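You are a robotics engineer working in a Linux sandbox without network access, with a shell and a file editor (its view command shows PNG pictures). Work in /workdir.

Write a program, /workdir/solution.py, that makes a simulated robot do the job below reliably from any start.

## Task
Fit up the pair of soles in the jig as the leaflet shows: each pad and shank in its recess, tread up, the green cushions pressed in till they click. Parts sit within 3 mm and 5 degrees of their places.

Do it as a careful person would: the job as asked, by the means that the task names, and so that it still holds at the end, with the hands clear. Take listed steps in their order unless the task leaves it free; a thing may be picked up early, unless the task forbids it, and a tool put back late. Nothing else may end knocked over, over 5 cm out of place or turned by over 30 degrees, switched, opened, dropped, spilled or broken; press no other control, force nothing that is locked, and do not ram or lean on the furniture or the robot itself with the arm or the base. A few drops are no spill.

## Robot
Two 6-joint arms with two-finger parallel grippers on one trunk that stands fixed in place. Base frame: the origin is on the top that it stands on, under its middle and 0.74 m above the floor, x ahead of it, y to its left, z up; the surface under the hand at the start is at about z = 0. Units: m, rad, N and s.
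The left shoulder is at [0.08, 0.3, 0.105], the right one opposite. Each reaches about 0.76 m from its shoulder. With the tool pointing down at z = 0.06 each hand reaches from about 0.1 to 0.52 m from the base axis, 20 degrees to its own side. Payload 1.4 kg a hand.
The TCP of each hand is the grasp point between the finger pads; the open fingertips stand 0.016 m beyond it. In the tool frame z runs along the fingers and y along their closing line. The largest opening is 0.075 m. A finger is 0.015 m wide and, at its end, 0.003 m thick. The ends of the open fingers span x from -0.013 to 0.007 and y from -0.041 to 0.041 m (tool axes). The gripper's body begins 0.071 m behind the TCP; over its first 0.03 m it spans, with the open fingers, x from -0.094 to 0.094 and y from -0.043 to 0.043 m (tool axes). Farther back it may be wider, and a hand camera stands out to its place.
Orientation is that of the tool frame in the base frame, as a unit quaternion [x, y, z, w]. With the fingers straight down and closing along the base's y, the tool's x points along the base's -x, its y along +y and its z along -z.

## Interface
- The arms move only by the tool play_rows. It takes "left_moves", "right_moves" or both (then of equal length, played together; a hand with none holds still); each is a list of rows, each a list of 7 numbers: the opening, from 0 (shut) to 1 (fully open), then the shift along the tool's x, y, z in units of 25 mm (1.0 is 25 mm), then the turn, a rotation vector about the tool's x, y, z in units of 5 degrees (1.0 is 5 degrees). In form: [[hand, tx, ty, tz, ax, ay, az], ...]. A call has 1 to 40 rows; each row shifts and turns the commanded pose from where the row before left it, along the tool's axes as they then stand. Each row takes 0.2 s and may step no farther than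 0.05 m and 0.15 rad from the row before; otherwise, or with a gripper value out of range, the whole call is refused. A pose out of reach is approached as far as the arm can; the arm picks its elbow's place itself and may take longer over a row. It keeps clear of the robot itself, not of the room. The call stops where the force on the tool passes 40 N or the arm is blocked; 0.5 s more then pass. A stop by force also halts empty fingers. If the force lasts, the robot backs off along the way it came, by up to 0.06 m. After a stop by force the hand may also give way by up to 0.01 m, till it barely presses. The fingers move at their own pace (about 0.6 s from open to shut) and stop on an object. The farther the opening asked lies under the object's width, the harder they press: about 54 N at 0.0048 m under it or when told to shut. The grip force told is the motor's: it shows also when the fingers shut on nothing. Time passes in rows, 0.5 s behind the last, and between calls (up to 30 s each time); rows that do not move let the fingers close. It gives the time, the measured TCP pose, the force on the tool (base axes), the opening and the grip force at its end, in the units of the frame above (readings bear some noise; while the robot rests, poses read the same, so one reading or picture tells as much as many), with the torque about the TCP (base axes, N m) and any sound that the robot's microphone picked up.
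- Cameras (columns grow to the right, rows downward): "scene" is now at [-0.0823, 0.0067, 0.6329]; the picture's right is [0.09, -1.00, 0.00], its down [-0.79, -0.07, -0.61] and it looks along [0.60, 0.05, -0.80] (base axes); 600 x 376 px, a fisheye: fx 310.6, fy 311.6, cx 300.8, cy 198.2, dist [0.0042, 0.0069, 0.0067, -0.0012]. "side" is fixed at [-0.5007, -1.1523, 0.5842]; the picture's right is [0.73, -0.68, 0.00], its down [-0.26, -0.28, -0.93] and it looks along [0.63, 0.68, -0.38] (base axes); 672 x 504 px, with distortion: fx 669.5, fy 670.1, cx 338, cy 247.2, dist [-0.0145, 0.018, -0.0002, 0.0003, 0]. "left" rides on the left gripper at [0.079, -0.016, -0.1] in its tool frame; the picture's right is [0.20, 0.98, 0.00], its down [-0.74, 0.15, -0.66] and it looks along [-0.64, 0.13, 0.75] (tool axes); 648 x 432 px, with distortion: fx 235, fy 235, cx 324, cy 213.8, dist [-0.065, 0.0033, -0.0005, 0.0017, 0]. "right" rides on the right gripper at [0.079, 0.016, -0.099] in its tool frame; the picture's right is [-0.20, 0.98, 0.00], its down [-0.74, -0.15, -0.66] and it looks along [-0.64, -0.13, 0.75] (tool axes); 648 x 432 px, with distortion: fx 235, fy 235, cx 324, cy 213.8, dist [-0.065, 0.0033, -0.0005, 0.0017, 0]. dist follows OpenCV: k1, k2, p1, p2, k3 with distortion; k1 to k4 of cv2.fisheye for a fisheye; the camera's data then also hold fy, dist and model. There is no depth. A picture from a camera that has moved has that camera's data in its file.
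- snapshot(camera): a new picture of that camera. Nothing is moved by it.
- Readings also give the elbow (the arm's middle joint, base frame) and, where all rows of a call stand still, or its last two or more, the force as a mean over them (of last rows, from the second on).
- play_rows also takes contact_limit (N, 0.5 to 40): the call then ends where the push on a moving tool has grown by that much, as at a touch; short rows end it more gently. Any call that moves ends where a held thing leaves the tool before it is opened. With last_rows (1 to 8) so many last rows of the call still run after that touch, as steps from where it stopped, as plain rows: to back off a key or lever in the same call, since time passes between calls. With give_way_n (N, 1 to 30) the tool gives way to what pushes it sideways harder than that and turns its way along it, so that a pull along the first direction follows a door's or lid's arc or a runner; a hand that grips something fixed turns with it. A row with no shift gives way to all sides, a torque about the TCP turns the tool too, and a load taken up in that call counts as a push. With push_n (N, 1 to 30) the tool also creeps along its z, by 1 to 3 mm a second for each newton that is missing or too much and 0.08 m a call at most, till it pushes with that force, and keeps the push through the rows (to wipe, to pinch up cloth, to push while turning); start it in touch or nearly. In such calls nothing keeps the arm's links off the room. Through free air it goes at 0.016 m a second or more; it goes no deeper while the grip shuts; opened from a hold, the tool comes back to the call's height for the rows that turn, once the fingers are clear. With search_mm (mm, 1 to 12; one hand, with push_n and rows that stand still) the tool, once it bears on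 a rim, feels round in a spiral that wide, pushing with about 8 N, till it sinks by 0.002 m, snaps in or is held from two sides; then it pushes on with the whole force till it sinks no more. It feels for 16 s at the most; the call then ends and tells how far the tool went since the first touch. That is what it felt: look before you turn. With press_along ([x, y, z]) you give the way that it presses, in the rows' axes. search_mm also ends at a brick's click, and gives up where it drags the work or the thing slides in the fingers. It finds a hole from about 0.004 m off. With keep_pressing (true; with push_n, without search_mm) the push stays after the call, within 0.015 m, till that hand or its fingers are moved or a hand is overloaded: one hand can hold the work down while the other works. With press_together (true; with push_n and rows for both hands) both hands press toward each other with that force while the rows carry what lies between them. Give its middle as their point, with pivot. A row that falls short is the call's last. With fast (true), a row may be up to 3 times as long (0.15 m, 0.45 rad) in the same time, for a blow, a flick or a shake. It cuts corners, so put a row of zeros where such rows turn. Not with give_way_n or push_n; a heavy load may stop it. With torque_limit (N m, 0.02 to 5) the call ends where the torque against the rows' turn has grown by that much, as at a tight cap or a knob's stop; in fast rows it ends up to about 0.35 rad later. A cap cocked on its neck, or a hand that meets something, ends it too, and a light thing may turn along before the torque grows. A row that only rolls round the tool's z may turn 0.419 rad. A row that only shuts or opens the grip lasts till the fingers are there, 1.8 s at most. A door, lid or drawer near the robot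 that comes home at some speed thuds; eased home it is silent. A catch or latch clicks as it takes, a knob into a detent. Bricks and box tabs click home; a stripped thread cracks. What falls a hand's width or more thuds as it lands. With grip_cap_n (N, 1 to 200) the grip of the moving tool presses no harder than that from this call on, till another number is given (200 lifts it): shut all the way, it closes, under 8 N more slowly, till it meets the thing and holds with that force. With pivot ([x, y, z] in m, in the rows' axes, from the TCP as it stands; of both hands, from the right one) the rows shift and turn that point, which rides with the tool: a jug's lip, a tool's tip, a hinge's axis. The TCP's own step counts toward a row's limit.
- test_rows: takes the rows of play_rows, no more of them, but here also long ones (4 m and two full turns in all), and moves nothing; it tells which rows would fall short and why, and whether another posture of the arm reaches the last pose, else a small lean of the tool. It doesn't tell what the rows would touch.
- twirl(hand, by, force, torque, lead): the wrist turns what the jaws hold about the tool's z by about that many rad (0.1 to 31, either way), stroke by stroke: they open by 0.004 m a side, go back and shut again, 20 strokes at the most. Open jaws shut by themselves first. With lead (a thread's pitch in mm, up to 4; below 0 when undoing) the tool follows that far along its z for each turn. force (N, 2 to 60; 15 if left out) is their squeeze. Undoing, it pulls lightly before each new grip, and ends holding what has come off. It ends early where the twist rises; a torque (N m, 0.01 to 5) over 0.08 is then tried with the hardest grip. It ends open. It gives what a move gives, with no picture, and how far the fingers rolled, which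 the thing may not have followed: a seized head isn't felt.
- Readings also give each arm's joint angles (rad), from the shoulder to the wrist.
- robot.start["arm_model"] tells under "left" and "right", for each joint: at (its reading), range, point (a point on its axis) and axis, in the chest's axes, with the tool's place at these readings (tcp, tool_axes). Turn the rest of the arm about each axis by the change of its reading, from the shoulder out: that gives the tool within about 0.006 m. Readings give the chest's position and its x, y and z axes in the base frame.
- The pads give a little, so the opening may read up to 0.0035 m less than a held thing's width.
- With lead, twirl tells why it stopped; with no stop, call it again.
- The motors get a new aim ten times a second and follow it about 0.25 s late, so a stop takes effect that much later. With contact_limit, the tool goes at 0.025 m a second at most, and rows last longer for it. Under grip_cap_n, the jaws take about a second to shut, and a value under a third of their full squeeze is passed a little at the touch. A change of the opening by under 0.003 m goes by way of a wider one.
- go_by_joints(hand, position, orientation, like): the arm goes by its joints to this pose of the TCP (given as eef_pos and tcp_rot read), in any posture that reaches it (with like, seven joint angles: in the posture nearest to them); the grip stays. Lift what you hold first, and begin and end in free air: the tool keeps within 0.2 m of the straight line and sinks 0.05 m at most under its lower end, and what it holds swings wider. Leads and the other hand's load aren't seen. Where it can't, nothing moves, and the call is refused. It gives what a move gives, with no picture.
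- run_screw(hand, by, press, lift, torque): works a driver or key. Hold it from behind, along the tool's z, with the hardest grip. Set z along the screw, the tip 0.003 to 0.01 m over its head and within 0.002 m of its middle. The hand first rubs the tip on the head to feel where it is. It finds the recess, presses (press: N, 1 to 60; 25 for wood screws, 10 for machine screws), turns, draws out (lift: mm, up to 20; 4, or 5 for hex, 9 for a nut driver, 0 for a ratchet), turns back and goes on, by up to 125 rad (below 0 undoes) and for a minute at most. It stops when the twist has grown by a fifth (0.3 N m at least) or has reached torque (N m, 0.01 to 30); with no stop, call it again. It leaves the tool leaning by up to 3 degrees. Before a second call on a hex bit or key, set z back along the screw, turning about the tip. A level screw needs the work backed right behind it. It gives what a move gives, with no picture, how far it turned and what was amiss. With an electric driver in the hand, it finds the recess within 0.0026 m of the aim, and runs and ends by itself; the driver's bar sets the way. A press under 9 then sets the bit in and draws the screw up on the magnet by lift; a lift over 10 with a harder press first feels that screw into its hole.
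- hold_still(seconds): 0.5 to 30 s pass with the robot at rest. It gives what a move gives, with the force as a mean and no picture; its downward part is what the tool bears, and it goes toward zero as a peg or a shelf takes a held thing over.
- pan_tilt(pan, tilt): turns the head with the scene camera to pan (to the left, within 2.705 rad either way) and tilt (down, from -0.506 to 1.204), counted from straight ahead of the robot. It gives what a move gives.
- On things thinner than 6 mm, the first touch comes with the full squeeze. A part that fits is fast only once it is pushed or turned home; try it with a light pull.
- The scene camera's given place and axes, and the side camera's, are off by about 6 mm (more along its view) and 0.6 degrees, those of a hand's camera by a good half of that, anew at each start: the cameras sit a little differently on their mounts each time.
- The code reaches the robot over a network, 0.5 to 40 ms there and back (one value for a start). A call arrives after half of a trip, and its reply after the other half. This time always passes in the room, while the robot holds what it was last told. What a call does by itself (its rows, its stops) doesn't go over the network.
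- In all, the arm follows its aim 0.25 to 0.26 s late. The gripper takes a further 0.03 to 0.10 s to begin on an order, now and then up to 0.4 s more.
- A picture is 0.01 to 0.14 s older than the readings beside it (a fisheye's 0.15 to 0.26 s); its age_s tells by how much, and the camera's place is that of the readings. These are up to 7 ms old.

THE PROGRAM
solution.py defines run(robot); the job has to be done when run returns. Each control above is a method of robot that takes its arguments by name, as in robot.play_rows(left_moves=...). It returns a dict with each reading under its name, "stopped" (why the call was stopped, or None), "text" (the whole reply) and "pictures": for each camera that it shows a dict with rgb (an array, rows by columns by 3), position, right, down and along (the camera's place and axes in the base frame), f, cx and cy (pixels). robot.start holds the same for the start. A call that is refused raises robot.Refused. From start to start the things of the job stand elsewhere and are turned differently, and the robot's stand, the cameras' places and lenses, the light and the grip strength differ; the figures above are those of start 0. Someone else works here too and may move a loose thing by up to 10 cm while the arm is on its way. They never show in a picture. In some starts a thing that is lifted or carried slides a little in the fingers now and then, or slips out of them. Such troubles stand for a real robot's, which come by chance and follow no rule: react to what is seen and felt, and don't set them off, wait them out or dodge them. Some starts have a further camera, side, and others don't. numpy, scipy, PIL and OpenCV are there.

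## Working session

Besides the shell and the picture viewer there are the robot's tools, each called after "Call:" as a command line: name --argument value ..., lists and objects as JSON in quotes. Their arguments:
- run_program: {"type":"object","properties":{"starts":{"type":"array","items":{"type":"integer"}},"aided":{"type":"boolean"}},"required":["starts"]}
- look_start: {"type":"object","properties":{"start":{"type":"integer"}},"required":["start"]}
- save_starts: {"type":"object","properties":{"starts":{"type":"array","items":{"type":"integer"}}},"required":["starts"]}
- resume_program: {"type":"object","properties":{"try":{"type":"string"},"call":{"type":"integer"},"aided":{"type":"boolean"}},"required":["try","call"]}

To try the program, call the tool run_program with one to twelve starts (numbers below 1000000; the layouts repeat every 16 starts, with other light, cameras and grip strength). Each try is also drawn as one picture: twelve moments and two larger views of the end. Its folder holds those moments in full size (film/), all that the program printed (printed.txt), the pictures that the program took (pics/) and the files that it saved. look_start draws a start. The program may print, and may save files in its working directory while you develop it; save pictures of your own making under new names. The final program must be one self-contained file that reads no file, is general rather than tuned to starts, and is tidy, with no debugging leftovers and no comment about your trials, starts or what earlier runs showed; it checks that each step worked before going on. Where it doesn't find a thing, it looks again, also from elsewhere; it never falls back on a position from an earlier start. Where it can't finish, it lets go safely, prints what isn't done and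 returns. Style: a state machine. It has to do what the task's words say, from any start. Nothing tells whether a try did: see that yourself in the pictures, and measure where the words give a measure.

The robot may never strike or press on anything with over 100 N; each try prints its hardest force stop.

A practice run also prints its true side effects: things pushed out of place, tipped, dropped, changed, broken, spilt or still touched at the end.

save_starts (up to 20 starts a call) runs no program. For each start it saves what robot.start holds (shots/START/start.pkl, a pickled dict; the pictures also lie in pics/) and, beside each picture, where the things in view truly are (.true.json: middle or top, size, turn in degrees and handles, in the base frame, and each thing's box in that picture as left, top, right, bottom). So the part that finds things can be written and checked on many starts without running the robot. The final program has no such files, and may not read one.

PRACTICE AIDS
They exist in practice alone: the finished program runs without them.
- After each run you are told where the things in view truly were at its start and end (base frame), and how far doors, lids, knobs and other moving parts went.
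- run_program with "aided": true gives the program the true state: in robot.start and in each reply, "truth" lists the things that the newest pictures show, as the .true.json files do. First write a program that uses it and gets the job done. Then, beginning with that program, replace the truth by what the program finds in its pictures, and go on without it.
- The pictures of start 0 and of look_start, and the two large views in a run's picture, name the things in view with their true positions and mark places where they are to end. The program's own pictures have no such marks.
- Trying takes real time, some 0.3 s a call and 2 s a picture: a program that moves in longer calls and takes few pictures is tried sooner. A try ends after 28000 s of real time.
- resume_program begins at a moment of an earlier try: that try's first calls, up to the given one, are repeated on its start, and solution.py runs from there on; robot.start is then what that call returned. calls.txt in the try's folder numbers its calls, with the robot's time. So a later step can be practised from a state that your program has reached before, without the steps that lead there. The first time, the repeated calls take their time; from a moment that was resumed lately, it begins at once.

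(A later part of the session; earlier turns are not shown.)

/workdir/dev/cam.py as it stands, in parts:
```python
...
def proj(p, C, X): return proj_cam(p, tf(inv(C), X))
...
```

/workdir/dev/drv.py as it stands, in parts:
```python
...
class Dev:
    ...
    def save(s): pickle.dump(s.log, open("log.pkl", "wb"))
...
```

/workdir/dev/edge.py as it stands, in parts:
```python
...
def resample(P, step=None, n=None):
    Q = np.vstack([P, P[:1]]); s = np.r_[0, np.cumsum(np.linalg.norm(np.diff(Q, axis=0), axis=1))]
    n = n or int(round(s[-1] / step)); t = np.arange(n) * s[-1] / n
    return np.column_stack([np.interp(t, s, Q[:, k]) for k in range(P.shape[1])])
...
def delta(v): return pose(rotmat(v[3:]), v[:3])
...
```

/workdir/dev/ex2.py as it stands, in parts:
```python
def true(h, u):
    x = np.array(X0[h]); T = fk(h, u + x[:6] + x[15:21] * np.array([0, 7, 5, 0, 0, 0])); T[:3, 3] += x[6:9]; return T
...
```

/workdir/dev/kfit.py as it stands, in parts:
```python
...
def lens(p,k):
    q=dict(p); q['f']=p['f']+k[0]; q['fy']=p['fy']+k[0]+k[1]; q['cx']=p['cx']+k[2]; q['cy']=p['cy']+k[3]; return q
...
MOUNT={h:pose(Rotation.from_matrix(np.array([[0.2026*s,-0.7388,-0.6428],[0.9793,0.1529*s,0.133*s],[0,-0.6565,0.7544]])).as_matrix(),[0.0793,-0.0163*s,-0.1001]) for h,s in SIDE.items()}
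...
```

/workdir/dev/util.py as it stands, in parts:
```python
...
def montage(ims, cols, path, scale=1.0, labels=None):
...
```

```bash
cd /workdir; cat > dev/lay.py <<'E'
import json,glob,numpy as np
def truth(s):
    d={}
    for f in glob.glob(f'/workdir/shots/{s}/pics/*.true.json'):
        for t in json.load(open(f))['things']:
            d[json.dumps([t['name'],t['centre']])]=t
    return sorted(d.values(),key=lambda t:t['name'])
if __name__=='__main__':
    for s in range(16):
        T=truth(s); out=[]
        for t in T:
            x,y,_=t['centre']; n=''.join(w[0] for w in t['name'].split())
            if n in('l',) or 'pad' in t['name'] or 'sole' in t['name'] or 'shank' in t['name'] or 'cushion' in t['name']:
                r=min(np.hypot(x-.06,y-.3),np.hypot(x-.06,y+.3))
                out.append(f"{n}({x:.2f},{y:.2f},{t['yaw']:.0f})"+(f"*{r:.2f}" if (r>0.5 or r<0.17) and n!='l' else ''))
        print(s,len(out),' '.join(out))
E
python dev/lay.py
```

```text
0 15 hc(0.53,0.29,-132) hc(0.32,-0.54,5) hp(0.18,-0.33,-90)*0.12 hp(0.41,0.35,-52) l(0.66,-0.23,-90) lip(0.59,-0.51,-89)*0.57 lm(0.39,-0.37,-97) lop(0.54,0.03,100)*0.55 ltp(0.43,-0.59,-52) rip(0.23,0.12,170) rm(0.37,0.14,-177) rop(0.33,-0.61,-73) rtp(0.12,0.18,68)*0.13 s(0.52,0.16,130) s(0.27,-0.68,-118)
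1 15 hc(0.53,0.41,5) hc(0.24,-0.31,19) hp(0.17,-0.21,118)*0.14 hp(0.38,0.35,100) l(0.64,0.00,-91) lip(0.49,-0.31,67) lm(0.35,-0.21,-91) lop(0.53,0.34,-135) ltp(0.15,-0.08,-63) rip(0.15,0.26,-119)*0.10 rm(0.37,0.22,-88) rop(0.27,-0.39,-106) rtp(0.13,0.06,14) s(0.43,0.55,-90) s(0.34,-0.45,67)
2 15 hc(0.37,0.23,-96) hc(0.17,-0.47,-111) hp(0.65,-0.41,-106)*0.60 hp(0.10,0.02,129) l(0.64,-0.08,-86) lip(0.54,-0.44,135) lm(0.35,-0.26,86) lop(0.56,0.19,-48)*0.51 ltp(0.37,-0.39,-40) rip(0.36,0.34,-44) rm(0.37,0.12,-88) rop(0.30,-0.50,-72) rtp(0.26,0.38,40) s(0.10,0.17,-149)*0.13 s(0.43,-0.48,30)
3 14 hc(0.31,0.44,-169) hc(0.52,-0.09,29)*0.51 hp(0.43,-0.36,-14) hp(0.26,0.53,132) lip(0.40,-0.26,134) lm(0.23,-0.05,-86) lop(0.68,0.46,83)*0.64 ltp(0.53,-0.22,142) rip(0.49,0.41,57) rm(0.28,0.31,-93) rop(0.26,-0.17,-132) rtp(0.38,0.60,-113) s(0.22,0.65,151) s(0.41,-0.05,-61)
4 15 hc(0.14,-0.15,-82) hc(0.26,-0.62,-165) hp(0.41,-0.64,137) hp(0.43,0.04,10) l(0.66,-0.15,-88) lip(0.65,-0.66,28)*0.69 lm(0.16,-0.47,99) lop(0.47,0.21,-57) ltp(0.28,-0.80,87)*0.55 rip(0.30,0.22,-168) rm(0.37,-0.08,-88) rop(0.15,-0.62,-77) rtp(0.35,0.12,175) s(0.59,0.15,-47)*0.56 s(0.38,-0.77,-48)*0.57
5 15 hc(0.29,0.40,78) hc(0.36,-0.35,-47) hp(0.25,-0.37,-45) hp(0.48,0.43,84) l(0.66,-0.11,-91) lip(0.53,-0.42,44) lm(0.37,-0.26,-92) lop(0.44,0.27,62) ltp(0.43,-0.52,-23) rip(0.37,0.24,9) rm(0.37,0.12,-88) rop(0.40,-0.42,-93) rtp(0.17,0.25,-113)*0.12 s(0.29,0.27,80) s(0.20,-0.45,75)
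6 15 hc(0.58,0.12,-87)*0.55 hc(0.54,-0.53,-173)*0.53 hp(0.63,-0.67,-129)*0.68 hp(0.36,0.08,-110) l(0.66,-0.25,-89) lip(0.36,-0.59,-173) lm(0.16,-0.48,89) lop(0.28,0.18,-79) ltp(0.10,-0.62,-85) rip(0.28,0.04,164) rm(0.41,-0.08,84) rop(0.20,-0.58,-111) rtp(0.21,-0.07,-59) s(0.47,0.05,-114) s(0.39,-0.45,177)
7 15 hc(0.44,0.08,116) hc(0.21,-0.64,86) hp(0.17,-0.53,-26) hp(0.11,0.01,-79) l(0.66,-0.28,-89) lip(0.47,-0.64,88)*0.53 lm(0.39,-0.48,-87) lop(0.20,0.07,152) ltp(0.31,-0.80,-52)*0.55 rip(0.35,0.16,109) rm(0.38,-0.08,-91) rop(0.29,-0.71,-115) rtp(0.58,0.06,79)*0.57 s(0.51,0.04,97)*0.52 s(0.32,-0.60,-169)
8 15 hc(0.55,0.33,-103) hc(0.54,-0.34,-118) hp(0.41,-0.37,-158) hp(0.55,0.42,68)*0.50 l(0.65,0.02,-90) lip(0.31,-0.29,-133) lm(0.33,-0.15,95) lop(0.41,0.45,-89) ltp(0.46,-0.27,138) rip(0.29,0.46,-27) rm(0.38,0.27,-87) rop(0.20,-0.38,-101)*0.16 rtp(0.13,0.22,98)*0.11 s(0.31,0.37,124) s(0.55,-0.26,102)
9 14 hc(0.39,0.15,-116) hc(0.38,-0.61,-168) hp(0.43,-0.68,30)*0.53 hp(0.10,0.14,96)*0.16 lip(0.17,-0.56,-108) lm(0.39,-0.50,-99) lop(0.29,0.22,-63) ltp(0.55,-0.74,22)*0.66 rip(0.59,0.08,57)*0.57 rm(0.40,-0.04,-73) rop(0.26,-0.63,-115) rtp(0.11,-0.02,91) s(0.22,0.15,-131) s(0.28,-0.71,45)
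10 15 hc(0.18,0.23,47)*0.14 hc(0.11,-0.43,-105)*0.14 hp(0.29,-0.40,148) hp(0.53,0.38,-112) l(0.66,-0.19,-91) lip(0.50,-0.41,-5) lm(0.41,-0.27,79) lop(0.14,0.13,63) ltp(0.38,-0.56,99) rip(0.37,0.29,-7) rm(0.37,0.13,-85) rop(0.19,-0.35,-123)*0.14 rtp(0.64,0.18,-73)*0.59 s(0.27,0.28,-55) s(0.40,-0.42,100)
11 15 hc(0.26,0.40,-22) hc(0.61,-0.28,161)*0.55 hp(0.43,-0.42,175) hp(0.36,0.47,-98) l(0.64,-0.01,-88) lip(0.31,-0.28,-21) lm(0.35,-0.16,-91) lop(0.60,0.27,126)*0.54 ltp(0.33,-0.45,139) rip(0.19,0.27,-69)*0.14 rm(0.38,0.26,-86) rop(0.34,-0.36,-83) rtp(0.49,0.45,-157) s(0.35,0.38,-97) s(0.09,-0.16,0)*0.14
12 14 hc(0.38,0.23,18) hc(0.55,-0.59,8)*0.57 hp(0.45,-0.79,-164)*0.63 hp(0.40,0.07,-10) lip(0.42,-0.59,39) lm(0.37,-0.47,-90) lop(0.54,0.07,-137)*0.53 ltp(0.22,-0.75,19) rip(0.22,0.15,133) rm(0.29,-0.06,-85) rop(0.16,-0.58,-117) rtp(0.22,0.06,144) s(0.38,0.17,57) s(0.64,-0.71,-64)*0.71
13 15 hc(0.48,0.32,23) hc(0.46,-0.47,-174) hp(0.36,-0.52,-17) hp(0.30,0.30,66) l(0.65,-0.04,-91) lip(0.62,-0.41,98)*0.57 lm(0.34,-0.28,-102) lop(0.46,0.23,-44) ltp(0.36,-0.43,-10) rip(0.12,0.19,-105)*0.12 rm(0.37,0.12,-88) rop(0.21,-0.48,-112) rtp(0.37,0.45,114) s(0.62,0.24,-61)*0.56 s(0.26,-0.40,-168)
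14 14 hc(0.36,0.20,-93) hc(0.29,-0.55,-115) hp(0.40,-0.66,-107) hp(0.16,0.17,36)*0.16 lip(0.51,-0.65,148)*0.57 lm(0.35,-0.38,-86) lop(0.63,0.18,-46)*0.58 ltp(0.58,-0.48,44)*0.56 rip(0.18,-0.02,-145) rm(0.37,0.02,-88) rop(0.40,-0.57,-110) rtp(0.41,0.33,-83) s(0.44,0.21,146) s(0.39,-0.49,-62)
15 14 hc(0.36,0.21,177) hc(0.29,-0.49,-53) hp(0.39,-0.39,-36) hp(0.18,0.31,163)*0.12 lip(0.60,-0.35,-98)*0.54 lm(0.35,-0.28,-93) lop(0.57,0.26,-41)*0.51 ltp(0.30,-0.39,-70) rip(0.46,0.24,99) rm(0.37,0.12,-88) rop(0.22,-0.41,-102) rtp(0.28,0.29,-33) s(0.42,0.46,155) s(0.54,-0.57,47)*0.55
```

```bash
cd /workdir/dev; cat > x1.py <<'E'
from util import *
ims=[]
for s in range(16):
    ims.append(pickle.load(open(f'../shots/{s}/start.pkl','rb'))['pictures']['scene']['rgb'])
montage(ims,3,'../v/a.png',0.9,list(range(16)))
E
python x1.py
```

```text
(no output)
```

View /workdir/v/a.png

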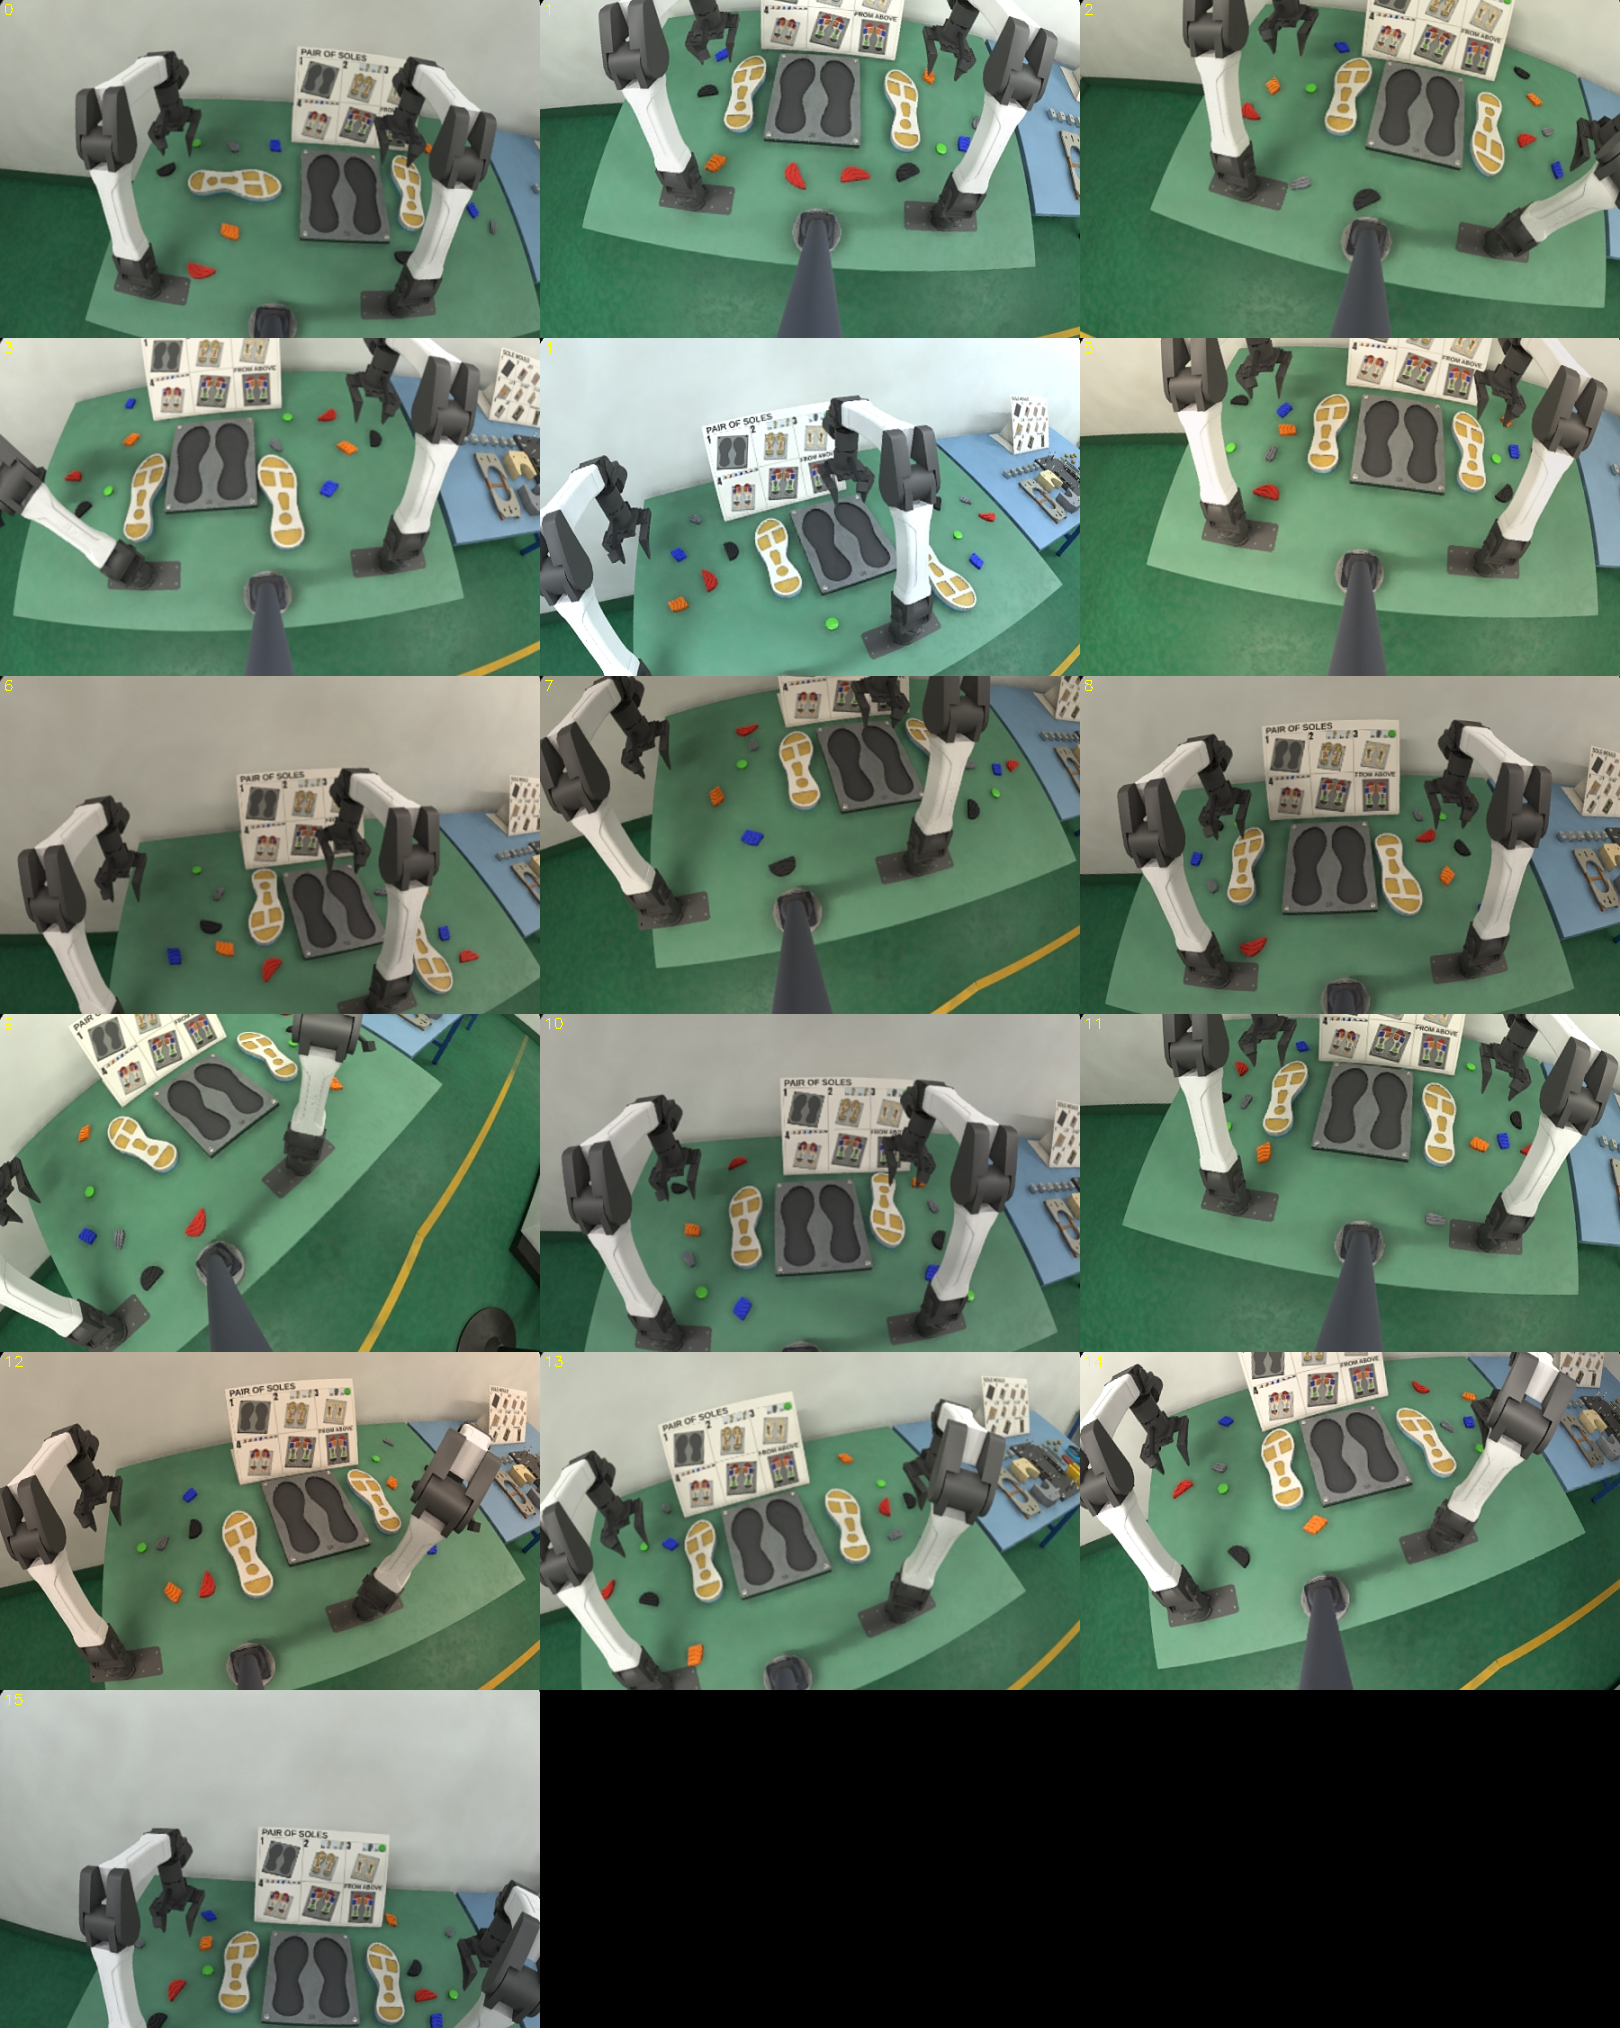

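```bash
cd /workdir/dev; cat > x2.py <<'E'
from kfit import *
L=pickle.load(open('../runs/004_start0/log.pkl','rb'))
for i in list(range(0,12))+list(range(48,60)):
    l=L[i]; print(i,l['cam'],l['tag'],l['r'][l['cam']+'_gripper_width'])
ims=[L[i]['pic']['rgb'] for i in (6,8,11,54,56,59)]
montage(ims,3,'../v/a.png',1.0)
E
python x2.py; cat ex2.py | head -60
```

```text
0 right fingers0 0.0
1 right fingers0 0.0152
2 right fingers0 0.0303
3 right fingers0 0.0451
4 right fingers0 0.0602
5 right fingers0 0.0749
6 right fingers1 0.0
7 right fingers1 0.0152
8 right fingers1 0.0302
9 right fingers1 0.0447
10 right fingers1 0.0598
11 right fingers1 0.0748
48 left fingers0 0.0
49 left fingers0 0.0151
50 left fingers0 0.0299
51 left fingers0 0.0452
52 left fingers0 0.0601
53 left fingers0 0.0753
54 left fingers1 0.0
55 left fingers1 0.0149
56 left fingers1 0.0298
57 left fingers1 0.045
58 left fingers1 0.0602
59 left fingers1 0.0751
def true(h, u):
    x = np.array(X0[h]); T = fk(h, u + x[:6] + x[15:21] * np.array([0, 7, 5, 0, 0, 0])); T[:3, 3] += x[6:9]; return T
def ok(h, u, zmin=0.034):
    T = true(h, u); P = handpts(T)
    if P[:, 2].min() < zmin: return False
    if np.any((P[:, 0] > 0.53 + 0.3 * P[:, 2]) & (P[:, 1] < 0.03) & (P[:, 1] > -0.48)) or P[:, 0].max() > 0.68: return False
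    if np.min(np.linalg.norm(P[:, :2] - BASE[h][:2], axis=1)) < 0.14: return False
    if np.min(np.linalg.norm(P[:, :2], axis=1)) < 0.14: return False
    return True
def run(robot):
    d = Dev(robot); rng = np.random.default_rng(2)
    for h, targets in (("right", [(0.334, -0.609), (0.274, -0.677), (0.43, -0.593), (0.315, -0.535)]), ("left", [(0.228, 0.125), (0.41, 0.355)])):
        home = np.array([0.9 * SIDE[h], 0.3, 1.4, 1.3, 0, 0]); d.go(h, home)
        for k, uu in enumerate((home, np.array([0.0, 0.0, 1.2, 0.5, 0, 0]) if h == "left" else np.array([-0.75, 0.0, 1.2, 0.5, 0, 0]))):
            d.go(h, uu)
            for g in (0, 0.2, 0.4, 0.6, 0.8, 1.0):
                d.grip[h] = g; d.play(h, [d.cmd[h]] * 3); d.snap(h, "fingers%d" % k)
        d.go(h, home)
        for tx, ty in targets:
            n = 0; tries = 0
            while n < 9 and tries < 400000:
                tries += 1
                az = rng.uniform(-np.pi, np.pi); el = rng.uniform(0, 1.15); dist = rng.uniform(0.11, 0.17)
                c = np.array([tx, ty, 0.008]) + dist * np.array([np.sin(el) * np.cos(az), np.sin(el) * np.sin(az), np.cos(el)])
                R = rotmat(np.r_[rng.normal(0, 0.4, 2), 0]) @ rz(rng.uniform(-np.pi, np.pi)) @ DOWN
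                v = R.T @ (np.array([tx, ty, 0.008]) - c) / dist
                if not (-0.42 < v[0] < -0.1 and abs(v[1] - 0.12 * SIDE[h]) < 0.45 and v[2] > 0.7) and not (-0.7 < v[0] < -0.1 and abs(v[1] - 0.12 * SIDE[h]) < 0.07 and v[2] > 0.7): continue
                u = ik(h, pose(R, c - R @ [0.079, -0.016 * SIDE[h], -0.1]), True)
                if u is None: continue
                u = u - np.array(X0[h][:6]) * [1, 0, 0, 0.3, 1, 1]
                if np.any(u < LO) or np.any(u > HI) or not ok(h, u): continue
                u0 = d.u(h)
                if not all(ok(h, u0 + (u - u0) * k / 12) for k in range(1, 12)): continue
                d.go(h, u); d.snap(h, "part %.3f %.3f" % (tx, ty)); n += 1
            print(h, tx, ty, n, tries)
        d.go(h, home)
    d.save()
    h = "left"; out = []
    def rec(tag, ud): out.append((tag, ud, d.u(h), {k: v for k, v in d.r.items() if k.startswith("left_")}))
    for trial in range(6):
        base = ik(h, pose(rz(rng.uniform(-0.6, 0.6)) @ DOWN, [rng.uniform(0.3, 0.45), rng.uniform(0.2, 0.4), 0.09]))
        d.go(h, base)
        for name, amps, rep in (("d8", np.linspace(2.2, 0.6, 8), 1), ("d14", np.linspace(2.2, 0.6, 14), 1), ("d6x2", np.linspace(1.6, 0.6, 6), 2), ("none", [], 1), ("slow", [], 1)):
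            ud = base + rng.normal(0, 0.04, 6)
            Ts = d.joint_path(h, ud, 0.04 if name != "slow" else 0.004)
            for k, a in enumerate(amps): Ts += [fk(h, ud + np.radians(a) * (-1) ** k * np.array([0.5, 1, -1, 1, 1, 1]))] * rep
            d.play(h, Ts + [fk(h, ud)]); rec(name, ud)
        for it in range(3):
            e = ud - joints_from_reading(h, d.r["left_joint angles"])
            d.play(h, [fk(h, ud + np.sign(e) * (np.abs(e) > 0.0015) * np.radians([0.35, 0.8, 0.8, 0.8, 0.8, 0.8]))]); rec("comp%d" % it, ud)
    pickle.dump(out, open("fric.pkl", "wb"))
```

View /workdir/v/a.png

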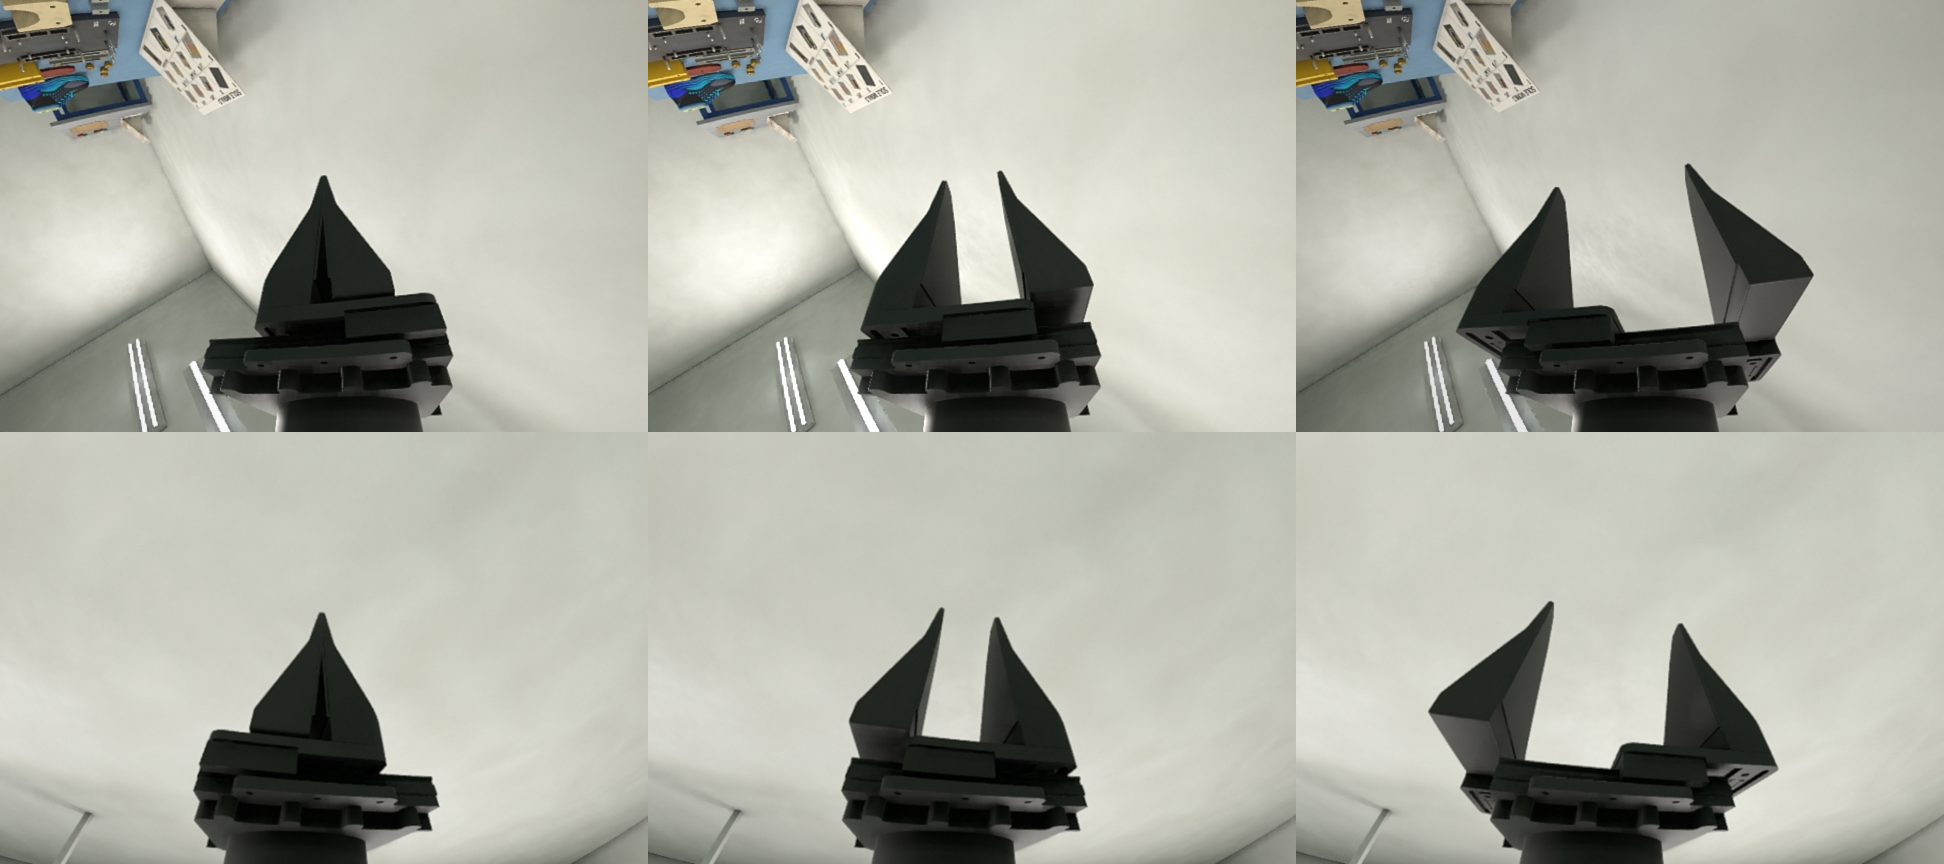

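```bash
cd /workdir/dev; cat > x3.py <<'E'
from kfit import *
from skimage import measure as sm
E
python -c "import skimage" ; cat > x3.py <<'E'
from kfit import *
L=pickle.load(open('../runs/004_start0/log.pkl','rb')); g,eta,pocket,C=pickle.load(open('m2.pkl','rb'))
print(g[:31]);print(g[31:62])
V=[]
for i in list(range(6,12))+list(range(54,60)):
    l=L[i];h=l['cam'];b=0 if h=='left' else 31
    im=cv2.resize(l['pic']['rgb'].astype(np.float32).mean(2),None,fx=4,fy=4,interpolation=cv2.INTER_CUBIC)
    bg=cv2.dilate(cv2.GaussianBlur(im,(0,0),4),np.ones((31,31))); fg=cv2.erode(cv2.GaussianBlur(im,(0,0),3),np.ones((21,21)))
    m=(im<np.minimum(np.maximum((bg+fg)/2,100),135)).astype(np.uint8)
    c=max(cv2.findContours(m,cv2.RETR_EXTERNAL,cv2.CHAIN_APPROX_NONE)[0],key=cv2.contourArea)[::6,0]
    c=(c+0.5)/4-0.5; c=c[c[:,1]<287]
    V.append((h,round(l['r'][h+'_gripper_width']/0.015)*0.015,lens(l['pic'],g[b+27:b+31]),MOUNT[h]@delta(g[b+9:b+15]),c))
P0=np.array([[16,-3,3,2.5,0],[8,-6,4,4.5,0],[-2,-12,7,7,0],[-35,-30,14,22,0],[-48,-36,17,27,0],[-62,-40,17,28,0]],float)
def hulls(P,w,p,M):
    out=[]
    for s in (-1,1):
        X=np.array([[[x,s*(w*500+y),z] for x in (x0,x1) for y in (i,t)] for z,x0,x1,t,i in P])/1000
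        uv=proj(p,M,X)
        for k in range(len(P)-1):
            q=uv[k:k+2].reshape(-1,2); out.append(ccw(q[cv2.convexHull(q.astype(np.float32),returnPoints=False)[:,0]]))
    return out
def sd(H,c):
    t=np.roll(H,-1,0)-H; n=np.column_stack([t[:,1],-t[:,0]]); n/=np.linalg.norm(n,axis=1)[:,None]+1e-12
    return ((c[:,None]-H[None])*n[None]).sum(-1).max(1)
def res(v):
    P=v[:30].reshape(6,5); r=[]
    for h,w,p,M,c in V:
        M=M.copy(); M[:3,3]+=v[30:33]/1000*(1 if h=='left' else -1)
        r.append(np.min([sd(H,c) for H in hulls(P,w,p,M)],0))
    return np.r_[np.concatenate(r),(P-P0).ravel()*0.1,P[:,4]*3,v[30:]*0.3]
s=least_squares(res,np.r_[P0.ravel(),0,0,0],loss='soft_l1',f_scale=0.5,diff_step=None,max_nfev=60)
P=s.x[:30].reshape(6,5); print(P.round(1),s.x[30:],np.median(np.abs(s.fun)))
ims=[]
for j in (0,2,5,6,8,11):
    h,w,p,M,c=V[j]; M=M.copy(); M[:3,3]+=s.x[30:33]/1000*(1 if h=='left' else -1)
    im=cv2.resize(p['rgb'],None,fx=2,fy=2,interpolation=cv2.INTER_CUBIC)
    for H in hulls(P,w,p,M): cv2.polylines(im,[np.int32((H*2+0.5)*16)],True,(255,0,0),1,shift=4)
    ims.append(im[280:,260:1060])
montage(ims,3,'../v/a.png',0.8)
E
time python x3.py
```

```text
[-0.0063 -0.0106 -0.0174  0.0238  0.0251 -0.0278  0.0048 -0.     -0.0028  0.002   0.0008 -0.0023 -0.     -0.001  -0.0034  0.      0.0009  0.0034  0.0091  0.0124  0.      0.0036  0.0013  0.0008  0.0011  0.0021  0.0028
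 -0.1425 -0.1115 -0.574  -0.5909]
[-0.0018 -0.002  -0.0054  0.0863  0.0166 -0.007   0.0203 -0.0012 -0.0048 -0.0004  0.0031 -0.0008 -0.0016 -0.0041 -0.0031  0.      0.0002  0.0013  0.0076 -0.0071  0.      0.0038  0.0014 -0.0002  0.0009  0.0017  0.0022
 -0.3882  0.0773 -0.8464 -1.0601]
[[ 14.2  -4.2   6.    2.6   0.2]
 [  7.2 -11.4   6.7   3.4   0.1]
 [-13.8 -29.4   6.7   7.1   0.9]
 [-33.3 -47.4   6.7  15.5   2.2]
 [-61.6 -35.4   9.   25.1   4.1]
 [-65.3 -40.   29.4   6.3   4.3]] [ 0.2681  0.1891 -0.4897] 0.25330368457551344Traceback (most recent call last):
  File "<string>", line 1, in <module>
    import skimage
ModuleNotFoundError: No module named 'skimage'

real	0m48.700s
user	0m53.001s
sys	0m0.912s
```

View /workdir/v/a.png

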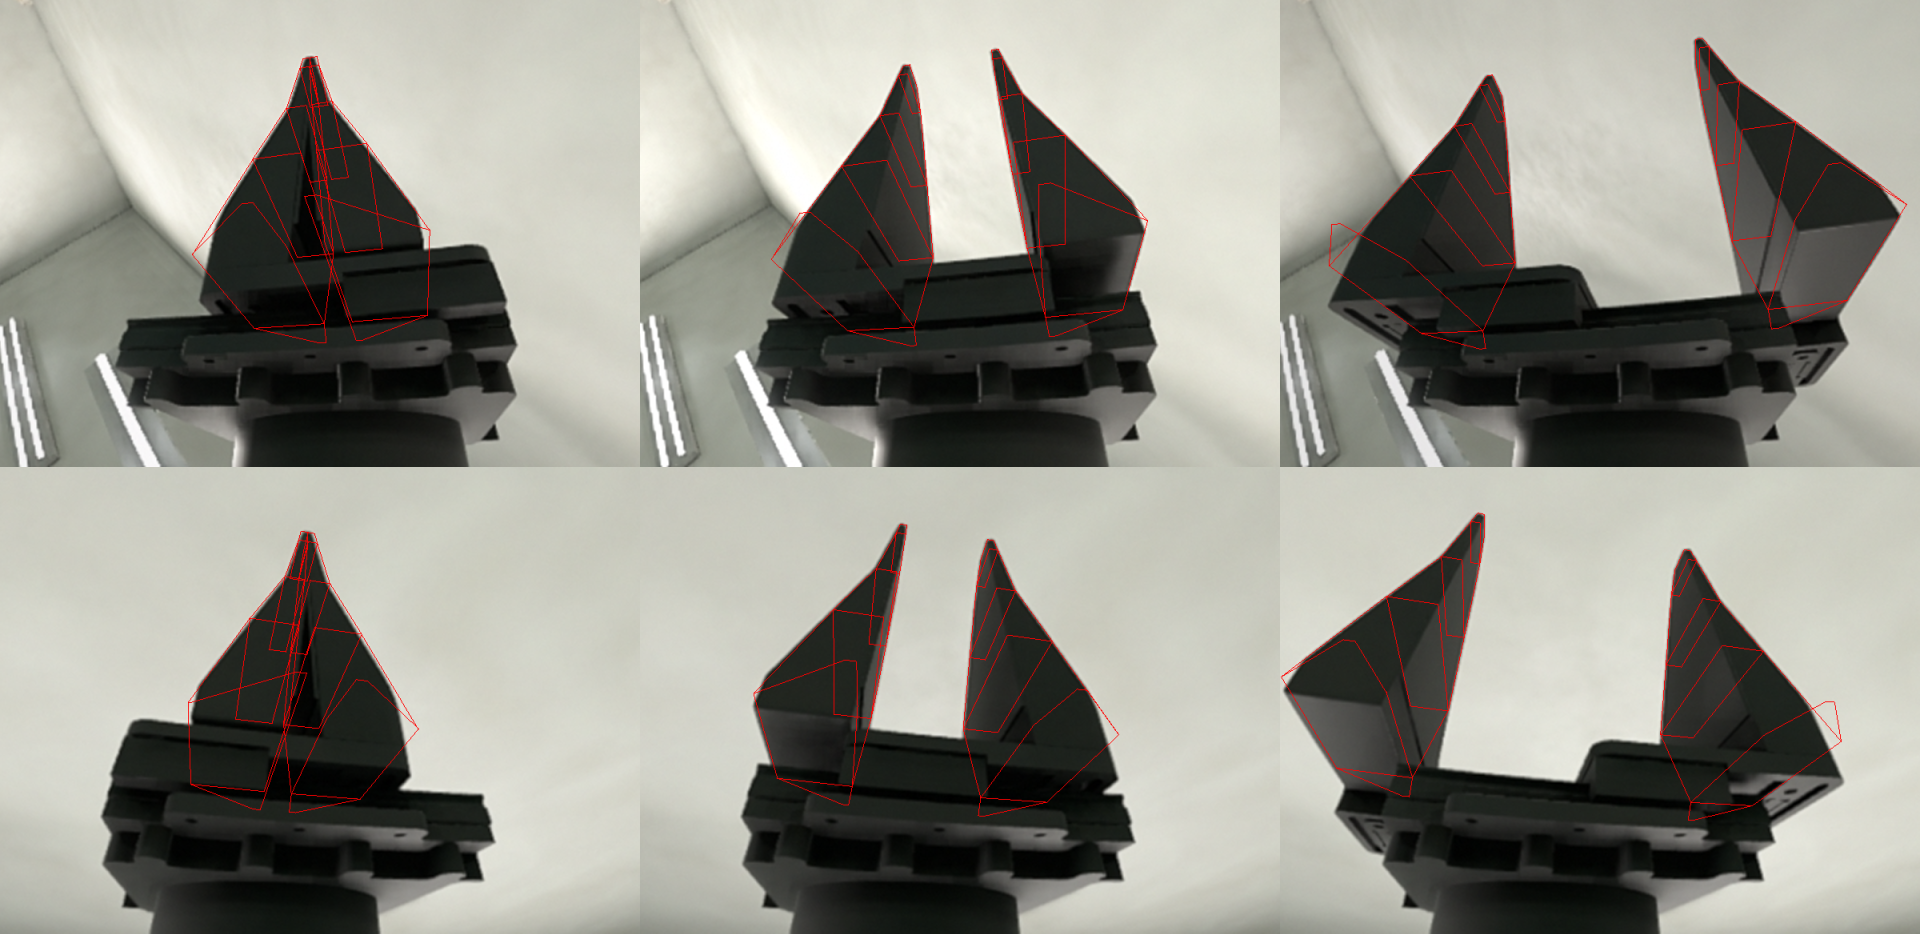

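```bash
cd /workdir/dev; cat > x4.py <<'E'
from kfit import *
g,eta,pocket,C=pickle.load(open('m2.pkl','rb'))
C=[ccw(c*g[75]) for c in C]; pocket=ccw(pocket-[0,0.0022]) 
im=np.full((560,1420,3),255,np.uint8); P=lambda c:np.int32((c[:,::-1]*[5000,5000]+[710,280])*16)
names='sole toe inner outer shank cushion heel pocket'.split(); out={}
for n,c in zip(names,C+[pocket]):
    d=resample(c,0.00025); d=gaussian_filter1d(d,2 if n not in('sole','pocket') else 8,axis=0,mode='wrap')
    a=cv2.approxPolyDP((d*1e4).astype(np.float32),1.0,True)[:,0].round().astype(int)
    print(n,len(a),((c.min(0)+c.max(0))/2*1000).round(1),((c.max(0)-c.min(0))*1000).round(1)); out[n]=a
    cv2.polylines(im,[P(c)],True,(0,0,0),1,cv2.LINE_AA,shift=4)
    for p in P(a/1e4): cv2.circle(im,tuple(map(int,p)),30,(255,0,0),-1,shift=4)
for i in range(7):
    print(names[i],[round(float(np.linalg.norm(C[i][:,None]-C[j][None],axis=2).min()*1000),1) for j in range(7)])
d=np.linalg.norm(resample(pocket,0.0001)[None]-C[0][:,None],axis=2).min(1)*1000; print(d[::12].round(1))
Image.fromarray(im).save('../v/a.png')
E
python x4.py
```

```text
sole 105 [0. 0.] [ 95.6 262.2]
toe 38 [ -1.6 102.6] [70.5 44.9]
inner 32 [-23.8  57.4] [36.  53.3]
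outer 32 [24.3 46.2] [34.9 52.2]
shank 30 [  6.4 -13. ] [28.7 49.2]
cushion 32 [  2.4 -60. ] [31.2 31.3]
heel 44 [   2.3 -106.2] [64.2 37.8]
pocket 106 [55.5 -0.1] [ 97.6 263.9]
sole [0.0, 6.0, 6.0, 6.0, 15.4, 15.2, 5.9]
toe [6.0, 0.0, 11.4, 11.4, 70.5, 127.1, 167.6]
inner [6.0, 11.4, 0.0, 12.8, 21.0, 75.9, 118.1]
outer [6.0, 11.4, 12.8, 0.0, 13.0, 69.4, 107.7]
shank [15.4, 70.5, 21.0, 13.0, 0.0, 6.8, 49.8]
cushion [15.2, 127.1, 75.9, 69.4, 6.8, 0.0, 11.7]
heel [5.9, 167.6, 118.1, 107.7, 49.8, 11.7, 0.0]
[32.1 44.  50.3 53.3 54.4 54.3 53.  50.3 49.9 50.3 53.6 52.4 52.6 54.1 54.6 51.9 43.3 30.6 15.1  2.5 18.7 20.7 14.6  8.4  3.2  3.6 12.8 23.  33.  39.3 36.9 27.9 12.8  4.8 22.5]
```

View /workdir/v/a.png

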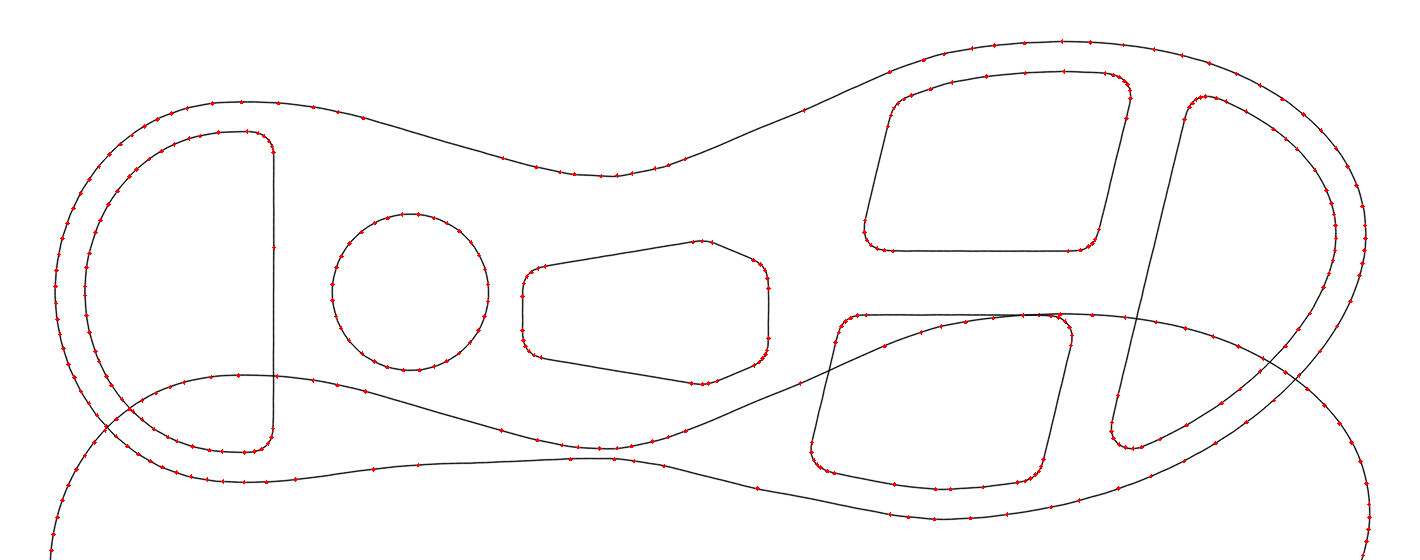

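```bash
cd /workdir/dev; cat > x5.py <<'E'
from util import *; import json, collections
S=collections.defaultdict(list); crops=collections.defaultdict(list)
for s in range(16):
    st=pickle.load(open(f'../shots/{s}/start.pkl','rb'))
    for cam in ('scene','left','right'):
        im=st['pictures'][cam]['rgb']; f=im.astype(float)+4
        m=(f[...,1]>1.3*f[...,0])&(f[...,1]>1.1*f[...,2])&(f[...,2]>0.9*f[...,0])&(f[...,1]>50)
        tab=np.median(f[m],0); print(s,cam,tab,np.log(tab[[0,2]]/tab[1]).round(2),end=' | ')
        for t in json.load(open(f'../shots/{s}/pics/000_{cam}.true.json'))['things']:
            n=t['name'].replace('left ','').replace('right ','')
            if n=='leaflet' and s==0 and cam=='scene': lf=t
            if not any(k in n for k in('pad','shank','cushion')) or 'box' not in t: continue
            l,tp,r,b=t['box']; cx,cy=(l+r)//2,(tp+b)//2
            if min(cx,cy)<20 or cx>im.shape[1]-20 or cy>im.shape[0]-20: continue
            c=np.log(f[cy-1:cy+2,cx-1:cx+2].mean((0,1))/tab); S[n].append([c[0]-c[1],c[2]-c[1],c[1]])
            k=max(r-l,b-tp)//2+8; cr=im[max(cy-k,0):cy+k,max(cx-k,0):cx+k]; crops[n].append(cv2.resize(cr,(80,80),interpolation=cv2.INTER_CUBIC))
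    print()
print(lf)
for n,v in S.items(): print(n,len(v),np.percentile(v,[5,20,50,80,95],axis=0).T.round(2).tolist())
montage(crops['shank'][:60]+crops['heel pad'][:60]+crops['heel cushion'][:20]+crops['inner pad'][:20]+crops['toe pad'][:20],20,'../v/a.png')
E
python x5.py
```

```text
0 scene [ 80. 118.  93.] [-0.39 -0.24] | 0 left [ 80. 118.  93.] [-0.39 -0.24] | 0 right [ 95. 137. 109.] [-0.37 -0.23] | 
1 scene [ 89. 135. 108.] [-0.42 -0.22] | 1 left [103. 156. 123.] [-0.42 -0.24] | 1 right [121. 180. 146.] [-0.4  -0.21] | 
2 scene [ 86. 127.  95.] [-0.39 -0.29] | 2 left [ 94. 136. 102.] [-0.37 -0.29] | 2 right [ 94. 138. 100.] [-0.38 -0.32] | 
3 scene [ 93. 138. 109.] [-0.39 -0.24] | 3 left [103. 155. 122.] [-0.41 -0.24] | 3 right [101. 147. 115.] [-0.38 -0.25] | 
4 scene [ 97. 153. 129.] [-0.46 -0.17] | 4 left [ 91. 132. 102.] [-0.37 -0.26] | 4 right [118. 171. 142.] [-0.37 -0.19] | 
5 scene [ 96. 139. 101.] [-0.37 -0.32] | 5 left [ 98. 133.  96.] [-0.31 -0.33] | 5 right [121. 169. 130.] [-0.33 -0.26] | 
6 scene [ 71. 101.  77.] [-0.35 -0.27] | 6 left [ 73. 107.  83.] [-0.38 -0.25] | 6 right [103. 139. 102.] [-0.3  -0.31] | 
7 scene [ 70. 105.  77.] [-0.41 -0.31] | 7 left [ 83. 116.  90.] [-0.33 -0.25] | 7 right [ 88. 129. 105.] [-0.38 -0.21] | 
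8 scene [ 80. 113.  86.] [-0.35 -0.27] | 8 left [ 78. 115.  88.] [-0.39 -0.27] | 8 right [ 97. 138. 106.] [-0.35 -0.26] | 
9 scene [ 76. 119.  89.] [-0.45 -0.29] | 9 left [ 88. 126.  95.] [-0.36 -0.28] | 9 right [ 99. 144. 110.] [-0.37 -0.27] | 
10 scene [ 80. 116.  93.] [-0.37 -0.22] | 10 left [100. 152. 124.] [-0.42 -0.2 ] | 10 right [ 90. 130. 106.] [-0.37 -0.2 ] | 
11 scene [ 81. 121.  93.] [-0.4  -0.26] | 11 left [101. 149. 116.] [-0.39 -0.25] | 11 right [ 93. 134. 104.] [-0.37 -0.25] | 
12 scene [ 82. 112.  82.] [-0.31 -0.31] | 12 left [ 79. 117.  91.] [-0.39 -0.25] | 12 right [ 95. 144. 114.] [-0.42 -0.23] | 
13 scene [ 90. 133. 104.] [-0.39 -0.25] | 13 left [ 89. 128.  99.] [-0.36 -0.26] | 13 right [ 97. 140. 109.] [-0.37 -0.25] | 
14 scene [ 89. 130. 101.] [-0.38 -0.25] | 14 left [ 79. 116.  89.] [-0.38 -0.26] | 14 right [ 90. 127.  98.] [-0.34 -0.26] | 
15 scene [ 70. 106.  87.] [-0.41 -0.2 ] | 15 left [ 86. 130. 106.] [-0.41 -0.2 ] | 15 right [ 99. 142. 114.] [-0.36 -0.22] | 
{'name': 'leaflet', 'centre': [0.658, -0.227, 0.133], 'size': [0.42, 0.193, 0.265], 'yaw': -90.0, 'tilt': 0, 'foot_top_z': [0.0, 0.265], 'box': [323, 51, 467, 169]}
heel pad 47 [[0.36, 0.38, 0.39, 0.41, 0.43], [0.19, 0.21, 0.22, 0.24, 0.24], [-1.51, -1.21, -1.07, -0.9, -0.79]]
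shank 51 [[0.34, 0.35, 0.37, 0.38, 0.41], [0.24, 0.25, 0.25, 0.26, 0.28], [-0.46, -0.28, -0.2, -0.09, -0.04]]
outer pad 47 [[0.08, 0.12, 0.16, 0.19, 0.23], [1.17, 1.25, 1.33, 1.36, 1.4], [-0.96, -0.87, -0.75, -0.61, -0.54]]
inner pad 45 [[0.81, 0.99, 1.06, 1.11, 1.13], [-1.06, -0.95, -0.87, -0.72, -0.38], [-0.68, -0.28, -0.16, -0.06, 0.04]]
toe pad 45 [[1.43, 1.59, 1.66, 1.74, 1.81], [-0.03, 0.02, 0.05, 0.08, 0.1], [-1.45, -1.12, -0.95, -0.82, -0.65]]
heel cushion 52 [[-0.38, -0.36, -0.34, -0.27, -0.15], [-0.88, -0.86, -0.82, -0.76, -0.55], [0.29, 0.35, 0.42, 0.51, 0.56]]
```

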